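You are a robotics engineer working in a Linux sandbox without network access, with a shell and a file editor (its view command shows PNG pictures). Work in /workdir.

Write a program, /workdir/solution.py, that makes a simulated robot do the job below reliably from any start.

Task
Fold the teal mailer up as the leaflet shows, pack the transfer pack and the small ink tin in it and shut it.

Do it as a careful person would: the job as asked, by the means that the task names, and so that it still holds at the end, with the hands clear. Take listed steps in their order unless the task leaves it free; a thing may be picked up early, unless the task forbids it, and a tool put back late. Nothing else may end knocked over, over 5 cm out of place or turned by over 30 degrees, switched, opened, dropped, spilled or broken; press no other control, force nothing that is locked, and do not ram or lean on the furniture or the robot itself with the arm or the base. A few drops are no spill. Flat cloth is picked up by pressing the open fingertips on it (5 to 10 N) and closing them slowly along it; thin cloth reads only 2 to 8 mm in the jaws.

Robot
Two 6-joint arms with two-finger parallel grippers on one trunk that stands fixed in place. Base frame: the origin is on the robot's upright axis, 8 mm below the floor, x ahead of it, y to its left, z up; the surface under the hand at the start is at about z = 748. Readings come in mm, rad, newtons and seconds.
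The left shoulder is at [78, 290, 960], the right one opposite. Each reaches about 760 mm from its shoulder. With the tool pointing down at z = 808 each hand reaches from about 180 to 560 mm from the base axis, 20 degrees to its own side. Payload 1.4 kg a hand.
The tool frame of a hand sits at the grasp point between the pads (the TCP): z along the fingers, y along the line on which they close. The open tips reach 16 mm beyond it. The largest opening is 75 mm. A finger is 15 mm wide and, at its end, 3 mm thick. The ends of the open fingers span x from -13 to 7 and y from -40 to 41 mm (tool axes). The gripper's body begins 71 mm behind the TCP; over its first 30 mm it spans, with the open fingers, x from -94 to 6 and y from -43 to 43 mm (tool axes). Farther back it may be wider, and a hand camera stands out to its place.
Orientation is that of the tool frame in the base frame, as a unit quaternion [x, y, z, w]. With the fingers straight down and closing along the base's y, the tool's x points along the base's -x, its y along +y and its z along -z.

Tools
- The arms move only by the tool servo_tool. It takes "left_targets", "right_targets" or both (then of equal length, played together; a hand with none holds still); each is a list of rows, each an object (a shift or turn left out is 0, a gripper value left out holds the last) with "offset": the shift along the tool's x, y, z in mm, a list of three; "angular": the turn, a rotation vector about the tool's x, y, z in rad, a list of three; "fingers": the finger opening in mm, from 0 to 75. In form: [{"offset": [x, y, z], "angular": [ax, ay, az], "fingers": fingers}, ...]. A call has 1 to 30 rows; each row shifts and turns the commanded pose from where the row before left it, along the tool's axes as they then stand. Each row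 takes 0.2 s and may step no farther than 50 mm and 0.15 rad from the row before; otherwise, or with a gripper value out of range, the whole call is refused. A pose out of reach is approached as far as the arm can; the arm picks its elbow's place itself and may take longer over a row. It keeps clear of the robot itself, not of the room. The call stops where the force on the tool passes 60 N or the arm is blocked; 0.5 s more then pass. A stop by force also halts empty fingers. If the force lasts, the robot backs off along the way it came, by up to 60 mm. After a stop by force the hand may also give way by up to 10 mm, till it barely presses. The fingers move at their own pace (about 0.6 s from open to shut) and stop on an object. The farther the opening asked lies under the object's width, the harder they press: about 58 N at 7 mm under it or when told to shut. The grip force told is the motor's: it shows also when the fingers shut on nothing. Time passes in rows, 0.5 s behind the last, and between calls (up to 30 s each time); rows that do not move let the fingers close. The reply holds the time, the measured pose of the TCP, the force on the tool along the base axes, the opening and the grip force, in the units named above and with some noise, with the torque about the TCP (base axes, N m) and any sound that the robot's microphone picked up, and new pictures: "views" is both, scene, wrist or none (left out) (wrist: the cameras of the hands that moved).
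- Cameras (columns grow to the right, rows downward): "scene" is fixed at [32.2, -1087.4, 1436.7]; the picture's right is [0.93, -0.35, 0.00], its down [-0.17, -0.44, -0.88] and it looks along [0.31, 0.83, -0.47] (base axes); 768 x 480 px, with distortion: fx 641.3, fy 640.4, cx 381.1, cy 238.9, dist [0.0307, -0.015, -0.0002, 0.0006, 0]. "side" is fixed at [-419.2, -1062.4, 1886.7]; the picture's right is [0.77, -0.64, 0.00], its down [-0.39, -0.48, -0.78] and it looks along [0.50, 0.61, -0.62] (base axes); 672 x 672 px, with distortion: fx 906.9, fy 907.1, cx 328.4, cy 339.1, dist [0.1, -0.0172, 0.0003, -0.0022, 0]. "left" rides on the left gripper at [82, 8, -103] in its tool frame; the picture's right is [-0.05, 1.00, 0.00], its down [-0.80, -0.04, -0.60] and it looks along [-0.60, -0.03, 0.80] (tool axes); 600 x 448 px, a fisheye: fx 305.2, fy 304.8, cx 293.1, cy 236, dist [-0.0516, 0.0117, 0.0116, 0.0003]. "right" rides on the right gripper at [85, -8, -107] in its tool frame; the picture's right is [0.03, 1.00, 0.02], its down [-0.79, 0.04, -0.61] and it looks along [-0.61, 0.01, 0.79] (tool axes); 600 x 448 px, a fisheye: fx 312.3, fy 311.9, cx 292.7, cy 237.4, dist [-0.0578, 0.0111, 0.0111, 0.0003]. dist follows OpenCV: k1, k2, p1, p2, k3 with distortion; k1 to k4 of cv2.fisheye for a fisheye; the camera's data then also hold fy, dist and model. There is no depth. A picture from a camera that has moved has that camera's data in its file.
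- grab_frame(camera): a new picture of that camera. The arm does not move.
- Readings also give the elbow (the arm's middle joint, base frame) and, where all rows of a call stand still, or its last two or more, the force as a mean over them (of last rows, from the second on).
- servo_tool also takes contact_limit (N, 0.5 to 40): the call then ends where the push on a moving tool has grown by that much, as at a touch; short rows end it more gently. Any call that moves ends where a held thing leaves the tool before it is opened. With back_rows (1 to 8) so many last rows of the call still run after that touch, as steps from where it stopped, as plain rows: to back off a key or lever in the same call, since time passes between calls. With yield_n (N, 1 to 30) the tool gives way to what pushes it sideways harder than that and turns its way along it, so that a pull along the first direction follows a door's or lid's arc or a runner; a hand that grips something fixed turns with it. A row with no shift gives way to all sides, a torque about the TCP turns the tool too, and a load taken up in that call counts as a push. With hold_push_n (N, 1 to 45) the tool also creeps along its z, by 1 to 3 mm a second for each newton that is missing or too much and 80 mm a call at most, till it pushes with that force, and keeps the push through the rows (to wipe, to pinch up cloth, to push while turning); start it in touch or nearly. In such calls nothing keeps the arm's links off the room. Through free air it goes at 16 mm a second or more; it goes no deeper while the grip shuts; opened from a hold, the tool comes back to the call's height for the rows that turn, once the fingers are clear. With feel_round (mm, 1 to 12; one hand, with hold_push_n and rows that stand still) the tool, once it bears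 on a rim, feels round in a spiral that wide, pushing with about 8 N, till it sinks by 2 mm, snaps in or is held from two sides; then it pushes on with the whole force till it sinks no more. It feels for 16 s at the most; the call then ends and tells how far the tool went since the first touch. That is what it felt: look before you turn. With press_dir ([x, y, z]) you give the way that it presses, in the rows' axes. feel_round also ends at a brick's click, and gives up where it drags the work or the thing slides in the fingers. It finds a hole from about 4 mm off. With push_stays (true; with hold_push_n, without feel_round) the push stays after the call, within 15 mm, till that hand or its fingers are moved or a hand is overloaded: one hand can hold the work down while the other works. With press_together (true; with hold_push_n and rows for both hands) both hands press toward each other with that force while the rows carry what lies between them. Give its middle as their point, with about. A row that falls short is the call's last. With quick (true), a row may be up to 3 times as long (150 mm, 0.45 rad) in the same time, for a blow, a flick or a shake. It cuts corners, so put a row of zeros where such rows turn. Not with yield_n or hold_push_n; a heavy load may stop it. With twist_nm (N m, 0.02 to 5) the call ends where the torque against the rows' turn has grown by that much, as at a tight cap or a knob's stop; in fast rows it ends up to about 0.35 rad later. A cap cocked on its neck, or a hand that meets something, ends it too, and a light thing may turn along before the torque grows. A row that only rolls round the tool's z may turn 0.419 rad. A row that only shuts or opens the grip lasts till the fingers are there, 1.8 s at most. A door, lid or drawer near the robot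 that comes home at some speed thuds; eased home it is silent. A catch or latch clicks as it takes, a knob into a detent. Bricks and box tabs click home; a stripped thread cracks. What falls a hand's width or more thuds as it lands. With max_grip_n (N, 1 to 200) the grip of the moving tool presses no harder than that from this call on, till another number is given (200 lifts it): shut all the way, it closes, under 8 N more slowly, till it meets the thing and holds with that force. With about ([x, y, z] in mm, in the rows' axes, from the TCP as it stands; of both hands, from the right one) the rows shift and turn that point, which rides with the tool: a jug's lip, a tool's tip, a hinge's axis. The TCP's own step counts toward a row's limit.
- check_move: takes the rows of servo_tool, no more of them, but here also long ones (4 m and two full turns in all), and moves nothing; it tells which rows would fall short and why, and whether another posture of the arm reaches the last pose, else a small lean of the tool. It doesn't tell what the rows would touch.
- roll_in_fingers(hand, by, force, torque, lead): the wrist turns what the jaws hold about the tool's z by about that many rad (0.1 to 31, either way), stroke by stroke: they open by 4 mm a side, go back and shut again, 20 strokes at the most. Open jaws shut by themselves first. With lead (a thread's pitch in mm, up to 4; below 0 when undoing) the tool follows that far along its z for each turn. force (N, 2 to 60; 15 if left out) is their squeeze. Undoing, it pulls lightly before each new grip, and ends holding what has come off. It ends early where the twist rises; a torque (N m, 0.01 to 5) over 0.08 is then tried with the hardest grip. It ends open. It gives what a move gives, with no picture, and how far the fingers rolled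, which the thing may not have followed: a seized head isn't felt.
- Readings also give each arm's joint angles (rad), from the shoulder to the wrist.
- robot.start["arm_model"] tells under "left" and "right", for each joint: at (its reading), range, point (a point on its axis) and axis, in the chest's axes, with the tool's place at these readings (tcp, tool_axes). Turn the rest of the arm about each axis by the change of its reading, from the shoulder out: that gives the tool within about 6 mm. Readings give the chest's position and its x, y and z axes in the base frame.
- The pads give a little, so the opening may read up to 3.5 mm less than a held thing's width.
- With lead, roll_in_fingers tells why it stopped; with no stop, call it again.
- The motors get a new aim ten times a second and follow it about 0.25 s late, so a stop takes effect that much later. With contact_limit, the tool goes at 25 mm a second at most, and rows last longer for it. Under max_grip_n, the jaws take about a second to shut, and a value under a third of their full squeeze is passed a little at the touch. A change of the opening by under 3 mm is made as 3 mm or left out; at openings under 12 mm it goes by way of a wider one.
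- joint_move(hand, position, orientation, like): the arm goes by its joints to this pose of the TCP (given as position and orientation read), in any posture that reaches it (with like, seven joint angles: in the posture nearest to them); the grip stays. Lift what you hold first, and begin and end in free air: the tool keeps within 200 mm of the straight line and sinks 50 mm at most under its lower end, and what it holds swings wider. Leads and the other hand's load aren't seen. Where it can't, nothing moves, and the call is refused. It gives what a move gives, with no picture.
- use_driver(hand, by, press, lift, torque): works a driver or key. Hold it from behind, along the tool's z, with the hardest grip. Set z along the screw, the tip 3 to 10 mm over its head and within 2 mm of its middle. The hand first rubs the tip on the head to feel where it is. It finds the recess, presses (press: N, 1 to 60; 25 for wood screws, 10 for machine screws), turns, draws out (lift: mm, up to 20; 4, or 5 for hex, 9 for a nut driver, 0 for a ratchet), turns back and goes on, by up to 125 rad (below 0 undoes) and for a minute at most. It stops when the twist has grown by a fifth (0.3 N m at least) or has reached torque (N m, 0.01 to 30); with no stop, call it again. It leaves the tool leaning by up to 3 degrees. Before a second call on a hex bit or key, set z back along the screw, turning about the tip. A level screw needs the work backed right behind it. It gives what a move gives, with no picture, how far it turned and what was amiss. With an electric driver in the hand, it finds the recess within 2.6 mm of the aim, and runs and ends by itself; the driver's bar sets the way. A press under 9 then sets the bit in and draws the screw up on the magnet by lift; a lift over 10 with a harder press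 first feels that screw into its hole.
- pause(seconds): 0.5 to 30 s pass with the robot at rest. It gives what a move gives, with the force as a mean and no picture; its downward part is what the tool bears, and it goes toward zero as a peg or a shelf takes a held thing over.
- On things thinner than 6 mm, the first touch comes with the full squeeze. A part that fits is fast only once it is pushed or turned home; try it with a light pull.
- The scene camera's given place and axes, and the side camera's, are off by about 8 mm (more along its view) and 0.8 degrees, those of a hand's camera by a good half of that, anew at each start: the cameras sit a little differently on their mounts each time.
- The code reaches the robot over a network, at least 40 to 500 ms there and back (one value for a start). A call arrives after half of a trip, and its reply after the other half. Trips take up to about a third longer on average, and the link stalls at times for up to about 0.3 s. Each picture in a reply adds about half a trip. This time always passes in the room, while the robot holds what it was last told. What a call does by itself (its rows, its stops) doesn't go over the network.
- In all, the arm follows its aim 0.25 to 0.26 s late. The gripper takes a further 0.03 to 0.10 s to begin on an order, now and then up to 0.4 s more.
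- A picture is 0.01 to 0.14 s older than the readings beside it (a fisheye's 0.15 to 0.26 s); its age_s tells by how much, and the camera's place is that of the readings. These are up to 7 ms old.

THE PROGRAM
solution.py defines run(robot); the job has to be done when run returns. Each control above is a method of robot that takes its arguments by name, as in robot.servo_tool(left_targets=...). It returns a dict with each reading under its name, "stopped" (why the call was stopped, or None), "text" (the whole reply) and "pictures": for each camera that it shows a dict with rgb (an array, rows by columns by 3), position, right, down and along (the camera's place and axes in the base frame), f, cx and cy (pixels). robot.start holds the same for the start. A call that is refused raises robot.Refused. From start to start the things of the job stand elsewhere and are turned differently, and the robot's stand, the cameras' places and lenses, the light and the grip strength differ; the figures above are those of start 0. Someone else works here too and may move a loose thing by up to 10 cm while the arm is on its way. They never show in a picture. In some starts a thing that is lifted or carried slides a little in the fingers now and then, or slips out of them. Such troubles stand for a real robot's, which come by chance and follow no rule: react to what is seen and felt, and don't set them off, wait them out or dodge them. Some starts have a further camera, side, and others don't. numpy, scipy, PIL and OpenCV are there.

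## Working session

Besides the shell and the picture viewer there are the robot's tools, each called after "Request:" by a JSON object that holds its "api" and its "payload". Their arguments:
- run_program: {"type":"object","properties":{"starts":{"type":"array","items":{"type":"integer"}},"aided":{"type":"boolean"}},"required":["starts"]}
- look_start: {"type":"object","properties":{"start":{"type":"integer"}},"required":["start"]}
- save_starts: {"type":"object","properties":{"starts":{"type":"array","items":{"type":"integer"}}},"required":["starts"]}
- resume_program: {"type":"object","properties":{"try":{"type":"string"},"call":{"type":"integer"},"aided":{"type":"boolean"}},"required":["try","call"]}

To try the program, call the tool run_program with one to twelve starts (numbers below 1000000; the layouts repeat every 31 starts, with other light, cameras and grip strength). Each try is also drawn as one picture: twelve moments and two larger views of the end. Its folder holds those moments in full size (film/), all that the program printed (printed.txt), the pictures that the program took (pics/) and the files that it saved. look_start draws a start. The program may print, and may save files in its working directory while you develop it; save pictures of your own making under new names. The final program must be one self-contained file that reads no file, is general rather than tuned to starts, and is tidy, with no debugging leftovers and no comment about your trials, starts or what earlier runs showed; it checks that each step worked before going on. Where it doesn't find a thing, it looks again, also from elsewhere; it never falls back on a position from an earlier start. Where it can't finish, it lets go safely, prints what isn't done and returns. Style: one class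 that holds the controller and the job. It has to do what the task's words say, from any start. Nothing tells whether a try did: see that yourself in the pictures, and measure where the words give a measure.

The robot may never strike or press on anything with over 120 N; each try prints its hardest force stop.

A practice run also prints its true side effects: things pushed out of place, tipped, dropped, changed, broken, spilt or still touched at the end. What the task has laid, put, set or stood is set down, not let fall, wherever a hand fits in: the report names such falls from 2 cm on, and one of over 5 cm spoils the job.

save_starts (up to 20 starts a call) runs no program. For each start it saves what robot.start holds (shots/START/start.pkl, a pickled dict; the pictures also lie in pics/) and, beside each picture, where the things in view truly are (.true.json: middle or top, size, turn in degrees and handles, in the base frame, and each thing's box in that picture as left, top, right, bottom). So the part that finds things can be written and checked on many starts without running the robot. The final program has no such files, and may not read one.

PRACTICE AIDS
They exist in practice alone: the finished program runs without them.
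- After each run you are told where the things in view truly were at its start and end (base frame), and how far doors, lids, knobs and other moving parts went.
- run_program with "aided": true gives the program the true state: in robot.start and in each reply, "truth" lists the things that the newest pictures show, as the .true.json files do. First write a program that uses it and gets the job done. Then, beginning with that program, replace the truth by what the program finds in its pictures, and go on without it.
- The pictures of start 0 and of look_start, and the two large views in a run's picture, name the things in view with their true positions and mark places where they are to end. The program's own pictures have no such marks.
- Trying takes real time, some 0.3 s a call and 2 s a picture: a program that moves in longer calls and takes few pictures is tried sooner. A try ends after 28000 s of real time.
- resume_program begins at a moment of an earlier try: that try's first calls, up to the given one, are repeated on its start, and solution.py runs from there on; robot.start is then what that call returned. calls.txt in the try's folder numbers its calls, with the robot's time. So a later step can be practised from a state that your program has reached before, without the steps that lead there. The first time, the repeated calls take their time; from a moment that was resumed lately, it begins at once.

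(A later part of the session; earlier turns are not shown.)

Request:
{"api": "run_program", "payload": {"starts": [402,405,408,411,414,417]}}

```text
start 402: the program ran to its end; ended at 1032 s after 557 calls; force stops 0; side effects: none; picture: runs/162_start402/film.png
truly, at the start (base frame, mm): teal mailer middle [391.0, -66.0, 745.0], turned -61.0 degrees; transfer pack middle [425.0, 247.0, 752.0], turned -116.0 degrees; teal mailer inside top [394.0, -64.0, 746.0], turned -61.0 degrees; small ink tin middle [369.0, -302.0, 752.0], turned 30.0 degrees; teal mailer left wall top middle [308.0, 82.0, 745.0], turned to 0.0 degrees (shut 90.0, open 0.0); teal mailer left inner wall middle [291.0, 112.0, 745.0], turned to 0.0 degrees (shut 90.0, open 0.0); teal mailer left outer wall middle [325.0, 51.0, 745.0], turned to 0.0 degrees (shut 90.0, open 0.0); teal mailer left back ear middle [409.0, 90.0, 745.0], turned to 0.0 degrees (shut 90.0, open 0.0); teal mailer left front ear middle [249.0, 0.0, 745.0], turned to -0.0 degrees (shut 90.0, open 0.0); teal mailer left lid wing middle [496.0, 125.0, 745.0], turned to 0.0 degrees (shut 90.0, open 0.0); teal mailer front wall middle [310.0, -112.0, 745.0], turned to 0.0 degrees (shut 90.0, open 0.0); teal mailer back wall middle [472.0, -21.0, 745.0], turned to -0.0 degrees (shut 90.0, open 0.0); teal mailer right front ear middle [373.0, -222.0, 745.0], turned to -0.0 degrees (shut 90.0, open 0.0); teal mailer lid middle [552.0, 24.0, 745.0], turned to -0.0 degrees (shut 90.0, open 0.0); teal mailer right outer wall middle [457.0, -184.0, 745.0], turned to 0.0 degrees (shut 90.0, open 0.0); teal mailer right wall top middle [474.0, -215.0, 745.0], turned to 0.0 degrees (shut 90.0, open 0.0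)
truly, at the end (base frame, mm): teal mailer middle [436.0, -9.0, 745.0], turned -94.0 degrees; transfer pack middle [436.0, 16.0, 755.0], turned 85.0 degrees; teal mailer inside top [440.0, -9.0, 746.0], turned -94.0 degrees; small ink tin middle [433.0, -64.0, 755.0], turned 116.0 degrees; teal mailer right wall top middle [428.0, -109.0, 808.0], turned to 88.0 degrees (shut 90.0, open 0.0); teal mailer left wall top middle [444.0, 91.0, 808.0], turned to 88.8 degrees (shut 90.0, open 0.0); teal mailer right front ear middle [394.0, -106.0, 776.0], turned to 89.5 degrees (shut 90.0, open 0.0); teal mailer right outer wall middle [428.0, -112.0, 777.0], turned to 89.6 degrees (shut 90.0, open 0.0); teal mailer right lid wing middle [429.0, -100.0, 782.0], turned to 90.4 degrees (shut 90.0, open 0.0); teal mailer right inner wall middle [429.0, -105.0, 777.0], turned to 91.4 degrees (shut 90.0, open 0.0); teal mailer left front ear middle [409.0, 94.0, 776.0], turned to 89.5 degrees (shut 90.0, open 0.0); teal mailer right back ear middle [462.0, -111.0, 775.0], turned to 89.6 degrees (shut 90.0, open 0.0); teal mailer left outer wall middle [444.0, 94.0, 777.0], turned to 89.6 degrees (shut 90.0, open 0.0); teal mailer left lid wing middle [443.0, 81.0, 782.0], turned to 94.7 degrees (shut 90.0, open 0.0); teal mailer left inner wall middle [443.0, 87.0, 777.0], turned to 90.5 degrees (shut 90.0, open 0.0); teal mailer left back ear middle [477.0, 88.0, 775.0], turned to 89.6 degrees (shut 90.0, open 0.0)
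truly, parts that move: teal mailer left wall top turns from 90 (shut) to 0 (open) degrees: 0 at the start, 0 to 94.9 on the way, 88.8 at the end; teal mailer left inner wall turns from 90 (shut) to 0 (open) degrees: 0 at the start, -0.1 to 116.2 on the way, 90.5 at the end; teal mailer left outer wall turns from 90 (shut) to 0 (open) degrees: 0 at the start, 0 to 90.4 on the way, 89.6 at the end; teal mailer left back ear turns from 90 (shut) to 0 (open) degrees: 0 at the start, 0 to 172 on the way, 89.6 at the end; teal mailer left front ear turns from 90 (shut) to 0 (open) degrees: -0 at the start, -78.9 to 161.7 on the way, 89.5 at the end; teal mailer left lid wing turns from 90 (shut) to 0 (open) degrees: 0 at the start, 0 to 172 on the way, 94.7 at the end; teal mailer front wall turns from 90 (shut) to 0 (open) degrees: 0 at the start, 0 to 161.7 on the way, 89.3 at the end; teal mailer back wall turns from 90 (shut) to 0 (open) degrees: -0 at the start, -0 to 91.8 on the way, 91 at the end
The mailer is folded, packed and shut.

start 405: the program ran to its end; ended at 1082 s after 537 calls; force stops 0; side effects: none; picture: runs/162_start405/film.png
truly, at the start (base frame, mm): teal mailer middle [375.0, 119.0, 737.0], turned -89.0 degrees; transfer pack middle [340.0, 450.0, 744.0], turned -62.0 degrees; teal mailer inside top [379.0, 119.0, 739.0], turned -89.0 degrees; small ink tin middle [487.0, -132.0, 745.0], turned -13.0 degrees; teal mailer left front ear middle [282.0, 245.0, 737.0], turned to -0.0 degrees (shut 90.0, open 0.0); teal mailer left outer wall middle [373.0, 254.0, 737.0], turned to 0.0 degrees (shut 90.0, open 0.0); teal mailer left wall top middle [373.0, 289.0, 737.0], turned to 0.0 degrees (shut 90.0, open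 0.0); teal mailer left inner wall middle [373.0, 323.0, 737.0], turned to 0.0 degrees (shut 90.0, open 0.0); teal mailer front wall middle [282.0, 118.0, 737.0], turned to 0.0 degrees (shut 90.0, open 0.0); teal mailer left back ear middle [465.0, 247.0, 737.0], turned to 0.0 degrees (shut 90.0, open 0.0); teal mailer back wall middle [468.0, 120.0, 737.0], turned to -0.0 degrees (shut 90.0, open 0.0); teal mailer left lid wing middle [559.0, 237.0, 737.0], turned to 0.0 degrees (shut 90.0, open 0.0); teal mailer right front ear middle [285.0, -10.0, 737.0], turned to -0.0 degrees (shut 90.0, open 0.0); teal mailer right outer wall middle [377.0, -16.0, 737.0], turned to 0.0 degrees (shut 90.0, open 0.0); teal mailer right inner wall middle [378.0, -85.0, 737.0], turned to 0.0 degrees (shut 90.0, open 0.0); teal mailer lid middle [560.0, 121.0, 737.0], turned to -0.0 degrees (shut 90.0, open 0.0)
truly, at the end (base frame, mm): teal mailer middle [424.0, 3.0, 737.0], turned -89.0 degrees; transfer pack middle [421.0, 30.0, 747.0], turned -89.0 degrees; teal mailer inside top [428.0, 3.0, 739.0], turned -89.0 degrees; small ink tin middle [425.0, -49.0, 748.0], turned 60.0 degrees; teal mailer left wall top middle [421.0, 103.0, 800.0], turned to 89.4 degrees (shut 90.0, open 0.0); teal mailer right wall top middle [426.0, -97.0, 800.0], turned to 87.8 degrees (shut 90.0, open 0.0); teal mailer left front ear middle [387.0, 102.0, 768.0], turned to 89.5 degrees (shut 90.0, open 0.0); teal mailer left outer wall middle [421.0, 107.0, 769.0], turned to 89.6 degrees (shut 90.0, open 0.0); teal mailer right front ear middle [392.0, -98.0, 768.0], turned to 89.5 degrees (shut 90.0, open 0.0); teal mailer left lid wing middle [422.0, 93.0, 775.0], turned to 95.1 degrees (shut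 90.0, open 0.0); teal mailer left inner wall middle [421.0, 99.0, 769.0], turned to 90.0 degrees (shut 90.0, open 0.0); teal mailer right outer wall middle [426.0, -100.0, 769.0], turned to 89.6 degrees (shut 90.0, open 0.0); teal mailer right lid wing middle [427.0, -89.0, 774.0], turned to 89.4 degrees (shut 90.0, open 0.0); teal mailer right inner wall middle [426.0, -93.0, 769.0], turned to 91.5 degrees (shut 90.0, open 0.0); teal mailer left back ear middle [455.0, 104.0, 767.0], turned to 89.6 degrees (shut 90.0, open 0.0); teal mailer right back ear middle [460.0, -96.0, 767.0], turned to 89.6 degrees (shut 90.0, open 0.0)
truly, parts that move: teal mailer left front ear turns from 90 (shut) to 0 (open) degrees: -0 at the start, -74.1 to 161.3 on the way, 89.5 at the end; teal mailer left outer wall turns from 90 (shut) to 0 (open) degrees: 0 at the start, 0 to 90.4 on the way, 89.6 at the end; teal mailer left wall top turns from 90 (shut) to 0 (open) degrees: 0 at the start, 0 to 98.6 on the way, 89.4 at the end; teal mailer left inner wall turns from 90 (shut) to 0 (open) degrees: 0 at the start, 0 to 110.2 on the way, 90 at the end; teal mailer front wall turns from 90 (shut) to 0 (open) degrees: 0 at the start, 0 to 159.9 on the way, 89.3 at the end; teal mailer left back ear turns from 90 (shut) to 0 (open) degrees: 0 at the start, 0 to 172 on the way, 89.6 at the end; teal mailer back wall turns from 90 (shut) to 0 (open) degrees: -0 at the start, -0 to 92.2 on the way, 91 at the end; teal mailer left lid wing turns from 90 (shut) to 0 (open) degrees: 0 at the start, 0 to 172 on the way, 95.1 at the end
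The mailer is folded, packed and shut.

start 408: the program ran to its end; ended at 917 s after 523 calls; force stops 0; side effects: none; picture: runs/162_start408/film.png
truly, at the start (base frame, mm): teal mailer middle [382.0, 22.0, 749.0], turned -63.0 degrees; transfer pack middle [348.0, 388.0, 756.0], turned -78.0 degrees; teal mailer inside top [386.0, 23.0, 751.0], turned -63.0 degrees; small ink tin middle [290.0, -232.0, 757.0], turned 47.0 degrees; teal mailer left inner wall middle [290.0, 204.0, 749.0], turned to 0.0 degrees (shut 90.0, open 0.0); teal mailer left wall top middle [306.0, 173.0, 749.0], turned to 0.0 degrees (shut 90.0, open 0.0); teal mailer left outer wall middle [322.0, 142.0, 749.0], turned to 0.0 degrees (shut 90.0, open 0.0); teal mailer left back ear middle [407.0, 177.0, 749.0], turned to 0.0 degrees (shut 90.0, open 0.0); teal mailer front wall middle [300.0, -20.0, 749.0], turned to 0.0 degrees (shut 90.0, open 0.0); teal mailer left front ear middle [243.0, 94.0, 749.0], turned to -0.0 degrees (shut 90.0, open 0.0); teal mailer right front ear middle [358.0, -133.0, 749.0], turned to -0.0 degrees (shut 90.0, open 0.0); teal mailer left lid wing middle [496.0, 208.0, 749.0], turned to 0.0 degrees (shut 90.0, open 0.0); teal mailer back wall middle [466.0, 64.0, 749.0], turned to -0.0 degrees (shut 90.0, open 0.0); teal mailer right outer wall middle [443.0, -99.0, 749.0], turned to 0.0 degrees (shut 90.0, open 0.0); teal mailer right wall top middle [459.0, -130.0, 749.0], turned to 0.0 degrees (shut 90.0, open 0.0); teal mailer lid middle [547.0, 105.0, 749.0], turned to -0.0 degrees (shut 90.0, open 0.0)
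truly, at the end (base frame, mm): teal mailer middle [421.0, -4.0, 749.0], turned -92.0 degrees; transfer pack middle [421.0, 20.0, 759.0], turned -92.0 degrees; teal mailer inside top [425.0, -4.0, 751.0], turned -92.0 degrees; small ink tin middle [421.0, -58.0, 760.0], turned 117.0 degrees; teal mailer left wall top middle [423.0, 97.0, 812.0], turned to 89.9 degrees (shut 90.0, open 0.0); teal mailer right wall top middle [418.0, -104.0, 812.0], turned to 89.3 degrees (shut 90.0, open 0.0); teal mailer left front ear middle [389.0, 97.0, 780.0], turned to 89.5 degrees (shut 90.0, open 0.0); teal mailer right front ear middle [384.0, -103.0, 780.0], turned to 89.5 degrees (shut 90.0, open 0.0); teal mailer left outer wall middle [423.0, 100.0, 781.0], turned to 89.6 degrees (shut 90.0, open 0.0); teal mailer right outer wall middle [418.0, -107.0, 781.0], turned to 89.6 degrees (shut 90.0, open 0.0); teal mailer left lid wing middle [423.0, 86.0, 787.0], turned to 94.9 degrees (shut 90.0, open 0.0); teal mailer right lid wing middle [419.0, -96.0, 786.0], turned to 90.2 degrees (shut 90.0, open 0.0); teal mailer left inner wall middle [423.0, 93.0, 781.0], turned to 89.5 degrees (shut 90.0, open 0.0); teal mailer right inner wall middle [418.0, -100.0, 781.0], turned to 90.0 degrees (shut 90.0, open 0.0); teal mailer left back ear middle [457.0, 96.0, 779.0], turned to 89.6 degrees (shut 90.0, open 0.0); teal mailer right back ear middle [452.0, -105.0, 779.0], turned to 89.6 degrees (shut 90.0, open 0.0)
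truly, parts that move: teal mailer left inner wall turns from 90 (shut) to 0 (open) degrees: 0 at the start, 0 to 110.5 on the way, 89.5 at the end; teal mailer left wall top turns from 90 (shut) to 0 (open) degrees: 0 at the start, 0 to 98.2 on the way, 89.9 at the end; teal mailer left outer wall turns from 90 (shut) to 0 (open) degrees: 0 at the start, 0 to 90.4 on the way, 89.6 at the end; teal mailer left back ear turns from 90 (shut) to 0 (open) degrees: 0 at the start, 0 to 172 on the way, 89.6 at the end; teal mailer front wall turns from 90 (shut) to 0 (open) degrees: 0 at the start, 0 to 159.9 on the way, 89.3 at the end; teal mailer left front ear turns from 90 (shut) to 0 (open) degrees: -0 at the start, -74.3 to 161.3 on the way, 89.5 at the end; teal mailer right front ear turns from 90 (shut) to 0 (open) degrees: -0 at the start, -74.4 to 161.6 on the way, 89.5 at the end; teal mailer left lid wing turns from 90 (shut) to 0 (open) degrees: 0 at the start, 0 to 172 on the way, 94.9 at the end
The mailer is folded, packed and shut.

start 411: the program ran to its end; ended at 993 s after 522 calls; force stops 0; side effects: none; picture: runs/162_start411/film.png
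truly, at the start (base frame, mm): teal mailer middle [378.0, -43.0, 740.0], turned -82.0 degrees; transfer pack middle [332.0, 269.0, 748.0], turned -17.0 degrees; teal mailer inside top [382.0, -43.0, 742.0], turned -82.0 degrees; small ink tin middle [333.0, -390.0, 749.0], turned 147.0 degrees; teal mailer left wall top middle [356.0, 125.0, 740.0], turned to 0.0 degrees (shut 90.0, open 0.0); teal mailer right front ear middle [304.0, -182.0, 740.0], turned to -0.0 degrees (shut 90.0, open 0.0); teal mailer left outer wall middle [361.0, 90.0, 740.0], turned to 0.0 degrees (shut 90.0, open 0.0); teal mailer right outer wall middle [396.0, -177.0, 740.0], turned to 0.0 degrees (shut 90.0, open 0.0); teal mailer left front ear middle [271.0, 71.0, 740.0], turned to -0.0 degrees (shut 90.0, open 0.0); teal mailer right wall top middle [401.0, -212.0, 740.0], turned to 0.0 degrees (shut 90.0, open 0.0); teal mailer left inner wall middle [352.0, 159.0, 740.0], turned to 0.0 degrees (shut 90.0, open 0.0); teal mailer right inner wall middle [405.0, -246.0, 740.0], turned to 0.0 degrees (shut 90.0, open 0.0); teal mailer left back ear middle [453.0, 95.0, 740.0], turned to 0.0 degrees (shut 90.0, open 0.0); teal mailer front wall middle [286.0, -56.0, 740.0], turned to 0.0 degrees (shut 90.0, open 0.0); teal mailer right back ear middle [486.0, -158.0, 740.0], turned to 0.0 degrees (shut 90.0, open 0.0); teal mailer back wall middle [471.0, -31.0, 740.0], turned to -0.0 degrees (shut 90.0, open 0.0)
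truly, at the end (base frame, mm): teal mailer middle [425.0, 8.0, 740.0], turned -92.0 degrees; transfer pack middle [425.0, 33.0, 751.0], turned -94.0 degrees; small ink tin middle [422.0, -47.0, 752.0], turned -106.0 degrees; teal mailer left wall top middle [429.0, 108.0, 804.0], turned to 89.2 degrees (shut 90.0, open 0.0); teal mailer right wall top middle [421.0, -92.0, 804.0], turned to 89.7 degrees (shut 90.0, open 0.0); teal mailer left front ear middle [395.0, 110.0, 771.0], turned to 89.5 degrees (shut 90.0, open 0.0); teal mailer right front ear middle [387.0, -90.0, 771.0], turned to 89.5 degrees (shut 90.0, open 0.0); teal mailer left outer wall middle [429.0, 112.0, 772.0], turned to 89.6 degrees (shut 90.0, open 0.0); teal mailer left lid wing middle [429.0, 98.0, 778.0], turned to 94.3 degrees (shut 90.0, open 0.0); teal mailer left inner wall middle [429.0, 104.0, 773.0], turned to 90.1 degrees (shut 90.0, open 0.0); teal mailer right outer wall middle [421.0, -95.0, 772.0], turned to 89.6 degrees (shut 90.0, open 0.0); teal mailer right lid wing middle [421.0, -84.0, 778.0], turned to 89.1 degrees (shut 90.0, open 0.0); teal mailer right inner wall middle [421.0, -88.0, 773.0], turned to 89.6 degrees (shut 90.0, open 0.0); teal mailer left back ear middle [463.0, 107.0, 770.0], turned to 89.6 degrees (shut 90.0, open 0.0); teal mailer lid middle [425.0, 8.0, 801.0], turned to 91.0 degrees (shut 90.0, open 0.0); teal mailer front wall middle [363.0, 11.0, 772.0], turned to 89.2 degrees (shut 90.0, open 0.0)
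truly, parts that move: teal mailer left wall top turns from 90 (shut) to 0 (open) degrees: 0 at the start, 0 to 98.8 on the way, 89.2 at the end; teal mailer right front ear turns from 90 (shut) to 0 (open) degrees: -0 at the start, -78.9 to 161.9 on the way, 89.5 at the end; teal mailer left outer wall turns from 90 (shut) to 0 (open) degrees: 0 at the start, 0 to 90.4 on the way, 89.6 at the end; teal mailer right outer wall turns from 90 (shut) to 0 (open) degrees: 0 at the start, 0 to 90.4 on the way, 89.6 at the end; teal mailer left front ear turns from 90 (shut) to 0 (open) degrees: -0 at the start, -78.9 to 162.2 on the way, 89.5 at the end; teal mailer right wall top turns from 90 (shut) to 0 (open) degrees: 0 at the start, 0 to 97.4 on the way, 89.7 at the end; teal mailer left inner wall turns from 90 (shut) to 0 (open) degrees: 0 at the start, 0 to 111.2 on the way, 90.1 at the end; teal mailer right inner wall turns from 90 (shut) to 0 (open) degrees: 0 at the start, 0 to 113.8 on the way, 89.6 at the end
The mailer is folded, packed and shut.

start 414: the program ran to its end; ended at 1024 s after 593 calls; force stops 0; side effects: none; picture: runs/162_start414/film.png
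truly, at the start (base frame, mm): teal mailer middle [355.0, 25.0, 747.0], turned 166.0 degrees; transfer pack middle [378.0, 256.0, 754.0], turned -86.0 degrees; teal mailer inside top [354.0, 21.0, 748.0], turned 166.0 degrees; small ink tin middle [340.0, -373.0, 754.0], turned -125.0 degrees; teal mailer front wall middle [377.0, 115.0, 747.0], turned to 0.0 degrees (shut 90.0, open 0.0); teal mailer right front ear middle [252.0, 144.0, 747.0], turned to -0.0 degrees (shut 90.0, open 0.0); teal mailer lid middle [311.0, -155.0, 747.0], turned to -0.0 degrees (shut 90.0, open 0.0); teal mailer back wall middle [333.0, -66.0, 747.0], turned to -0.0 degrees (shut 90.0, open 0.0); teal mailer tuck flap middle [291.0, -240.0, 747.0], turned to -0.0 degrees (shut 90.0, open 0.0); teal mailer right lid wing middle [199.0, -129.0, 747.0], turned to 0.0 degrees (shut 90.0, open 0.0); teal mailer left lid wing middle [423.0, -183.0, 747.0], turned to 0.0 degrees (shut 90.0, open 0.0); teal mailer left front ear middle [500.0, 84.0, 747.0], turned to -0.0 degrees (shut 90.0, open 0.0); teal mailer right outer wall middle [224.0, 56.0, 747.0], turned to -0.0 degrees (shut 90.0, open 0.0); teal mailer right back ear middle [209.0, -35.0, 747.0], turned to 0.0 degrees (shut 90.0, open 0.0); teal mailer left back ear middle [457.0, -94.0, 747.0], turned to 0.0 degrees (shut 90.0, open 0.0); teal mailer right wall top middle [190.0, 64.0, 747.0], turned to 0.0 degrees (shut 90.0, open 0.0)
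truly, at the end (base frame, mm): teal mailer middle [424.0, 4.0, 747.0], turned -90.0 degrees; transfer pack middle [422.0, 30.0, 757.0], turned 91.0 degrees; teal mailer inside top [428.0, 4.0, 748.0], turned -90.0 degrees; small ink tin middle [422.0, -53.0, 757.0], turned -17.0 degrees; teal mailer right wall top middle [425.0, -96.0, 810.0], turned to 89.6 degrees (shut 90.0, open 0.0); teal mailer left wall top middle [423.0, 104.0, 810.0], turned to 89.1 degrees (shut 90.0, open 0.0); teal mailer right front ear middle [391.0, -97.0, 777.0], turned to 89.5 degrees (shut 90.0, open 0.0); teal mailer left front ear middle [389.0, 104.0, 777.0], turned to 89.5 degrees (shut 90.0, open 0.0); teal mailer right outer wall middle [425.0, -100.0, 778.0], turned to 89.6 degrees (shut 90.0, open 0.0); teal mailer right lid wing middle [425.0, -88.0, 784.0], turned to 89.2 degrees (shut 90.0, open 0.0); teal mailer left outer wall middle [423.0, 107.0, 778.0], turned to 89.6 degrees (shut 90.0, open 0.0); teal mailer right inner wall middle [425.0, -93.0, 779.0], turned to 89.7 degrees (shut 90.0, open 0.0); teal mailer left lid wing middle [424.0, 94.0, 784.0], turned to 94.1 degrees (shut 90.0, open 0.0); teal mailer left inner wall middle [423.0, 100.0, 779.0], turned to 90.3 degrees (shut 90.0, open 0.0); teal mailer right back ear middle [458.0, -96.0, 776.0], turned to 89.6 degrees (shut 90.0, open 0.0); teal mailer left back ear middle [457.0, 104.0, 776.0], turned to 89.6 degrees (shut 90.0, open 0.0)
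truly, parts that move: teal mailer front wall turns from 90 (shut) to 0 (open) degrees: 0 at the start, 0 to 161.8 on the way, 89.3 at the end; teal mailer right front ear turns from 90 (shut) to 0 (open) degrees: -0 at the start, -78.9 to 161 on the way, 89.5 at the end; teal mailer lid turns from 90 (shut) to 0 (open) degrees: -0 at the start, -39.3 to 91.2 on the way, 91.2 at the end; teal mailer back wall turns from 90 (shut) to 0 (open) degrees: -0 at the start, -0 to 91.1 on the way, 91.1 at the end; teal mailer tuck flap turns from 90 (shut) to 0 (open) degrees: -0 at the start, -2.6 to 114.5 on the way, 88.4 at the end; teal mailer right lid wing turns from 90 (shut) to 0 (open) degrees: 0 at the start, 0 to 172 on the way, 89.2 at the end; teal mailer left lid wing turns from 90 (shut) to 0 (open) degrees: 0 at the start, 0 to 172 on the way, 94.1 at the end; teal mailer left front ear turns from 90 (shut) to 0 (open) degrees: -0 at the start, -78.9 to 161.4 on the way, 89.5 at the end
Trying again: a move was cut short (stopped in row 11 (left hand): the held thing left the tool; the commanded pose is now the measured one).
The mailer is folded, packed and shut.

start 417: the program ran to its end; ended at 990 s after 557 calls; force stops 0; side effects: none; picture: runs/162_start417/film.png
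truly, at the start (base frame, mm): teal mailer middle [460.0, -176.0, 739.0], turned 0.0 degrees; transfer pack middle [537.0, 193.0, 747.0], turned -53.0 degrees; teal mailer inside top [460.0, -172.0, 740.0], turned 0.0 degrees; small ink tin middle [385.0, -577.0, 746.0], turned 101.0 degrees; teal mailer left front ear middle [333.0, -268.0, 739.0], turned to -0.0 degrees (shut 90.0, open 0.0); teal mailer left wall top middle [290.0, -176.0, 739.0], turned to 0.0 degrees (shut 90.0, open 0.0); teal mailer left outer wall middle [325.0, -176.0, 739.0], turned to -0.0 degrees (shut 90.0, open 0.0); teal mailer left inner wall middle [256.0, -176.0, 739.0], turned to 0.0 degrees (shut 90.0, open 0.0); teal mailer front wall middle [460.0, -269.0, 739.0], turned to 0.0 degrees (shut 90.0, open 0.0); teal mailer left back ear middle [333.0, -85.0, 739.0], turned to 0.0 degrees (shut 90.0, open 0.0); teal mailer back wall middle [460.0, -83.0, 739.0], turned to -0.0 degrees (shut 90.0, open 0.0); teal mailer tuck flap middle [460.0, 96.0, 739.0], turned to -0.0 degrees (shut 90.0, open 0.0); teal mailer left lid wing middle [345.0, 9.0, 739.0], turned to 0.0 degrees (shut 90.0, open 0.0); teal mailer right front ear middle [588.0, -268.0, 739.0], turned to -0.0 degrees (shut 90.0, open 0.0); teal mailer right outer wall middle [595.0, -177.0, 739.0], turned to 0.0 degrees (shut 90.0, open 0.0); teal mailer lid middle [460.0, 8.0, 739.0], turned to -0.0 degrees (shut 90.0, open 0.0)
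truly, at the end (base frame, mm): teal mailer middle [400.0, -1.0, 739.0], turned -90.0 degrees; transfer pack middle [395.0, 28.0, 750.0], turned -91.0 degrees; teal mailer inside top [404.0, -1.0, 740.0], turned -90.0 degrees; small ink tin middle [398.0, -55.0, 749.0], turned -128.0 degrees; teal mailer right wall top middle [399.0, -101.0, 802.0], turned to 87.9 degrees (shut 90.0, open 0.0); teal mailer left wall top middle [400.0, 99.0, 802.0], turned to 90.2 degrees (shut 90.0, open 0.0); teal mailer left front ear middle [366.0, 99.0, 769.0], turned to 89.5 degrees (shut 90.0, open 0.0); teal mailer right front ear middle [365.0, -101.0, 769.0], turned to 89.5 degrees (shut 90.0, open 0.0); teal mailer right outer wall middle [399.0, -104.0, 770.0], turned to 89.6 degrees (shut 90.0, open 0.0); teal mailer left outer wall middle [400.0, 103.0, 770.0], turned to 89.6 degrees (shut 90.0, open 0.0); teal mailer right lid wing middle [400.0, -93.0, 776.0], turned to 89.1 degrees (shut 90.0, open 0.0); teal mailer left lid wing middle [400.0, 89.0, 776.0], turned to 94.8 degrees (shut 90.0, open 0.0); teal mailer right inner wall middle [399.0, -97.0, 771.0], turned to 91.4 degrees (shut 90.0, open 0.0); teal mailer left inner wall middle [400.0, 96.0, 771.0], turned to 89.1 degrees (shut 90.0, open 0.0); teal mailer right back ear middle [433.0, -101.0, 768.0], turned to 89.6 degrees (shut 90.0, open 0.0); teal mailer left back ear middle [434.0, 99.0, 768.0], turned to 89.6 degrees (shut 90.0, open 0.0)
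truly, parts that move: teal mailer left front ear turns from 90 (shut) to 0 (open) degrees: -0 at the start, -69.8 to 160.8 on the way, 89.5 at the end; teal mailer left wall top turns from 90 (shut) to 0 (open) degrees: 0 at the start, 0 to 97.6 on the way, 90.2 at the end; teal mailer left outer wall turns from 90 (shut) to 0 (open) degrees: -0 at the start, -0 to 90.5 on the way, 89.6 at the end; teal mailer left inner wall turns from 90 (shut) to 0 (open) degrees: 0 at the start, 0 to 109.2 on the way, 89.1 at the end; teal mailer front wall turns from 90 (shut) to 0 (open) degrees: 0 at the start, -0.3 to 158.7 on the way, 89.4 at the end; teal mailer left back ear turns from 90 (shut) to 0 (open) degrees: 0 at the start, 0 to 172 on the way, 89.6 at the end; teal mailer back wall turns from 90 (shut) to 0 (open) degrees: -0 at the start, -0 to 92.1 on the way, 91 at the end; teal mailer tuck flap turns from 90 (shut) to 0 (open) degrees: -0 at the start, -2.8 to 116.1 on the way, 88.4 at the end
The mailer is folded, packed and shut.
```

```bash
cd /workdir; cp solution.py dev/old/fallback4.py; for d in runs/162_*; do echo $d $(awk '$4=="pause" && $2-p>15{n++} {p=$2} END{print n" long press(es)"}' $d/calls.txt); done
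```

```text
runs/162_start402 1 long press(es)
runs/162_start405 1 long press(es)
runs/162_start408 1 long press(es)
runs/162_start411 1 long press(es)
runs/162_start414 1 long press(es)
runs/162_start417 1 long press(es)
```

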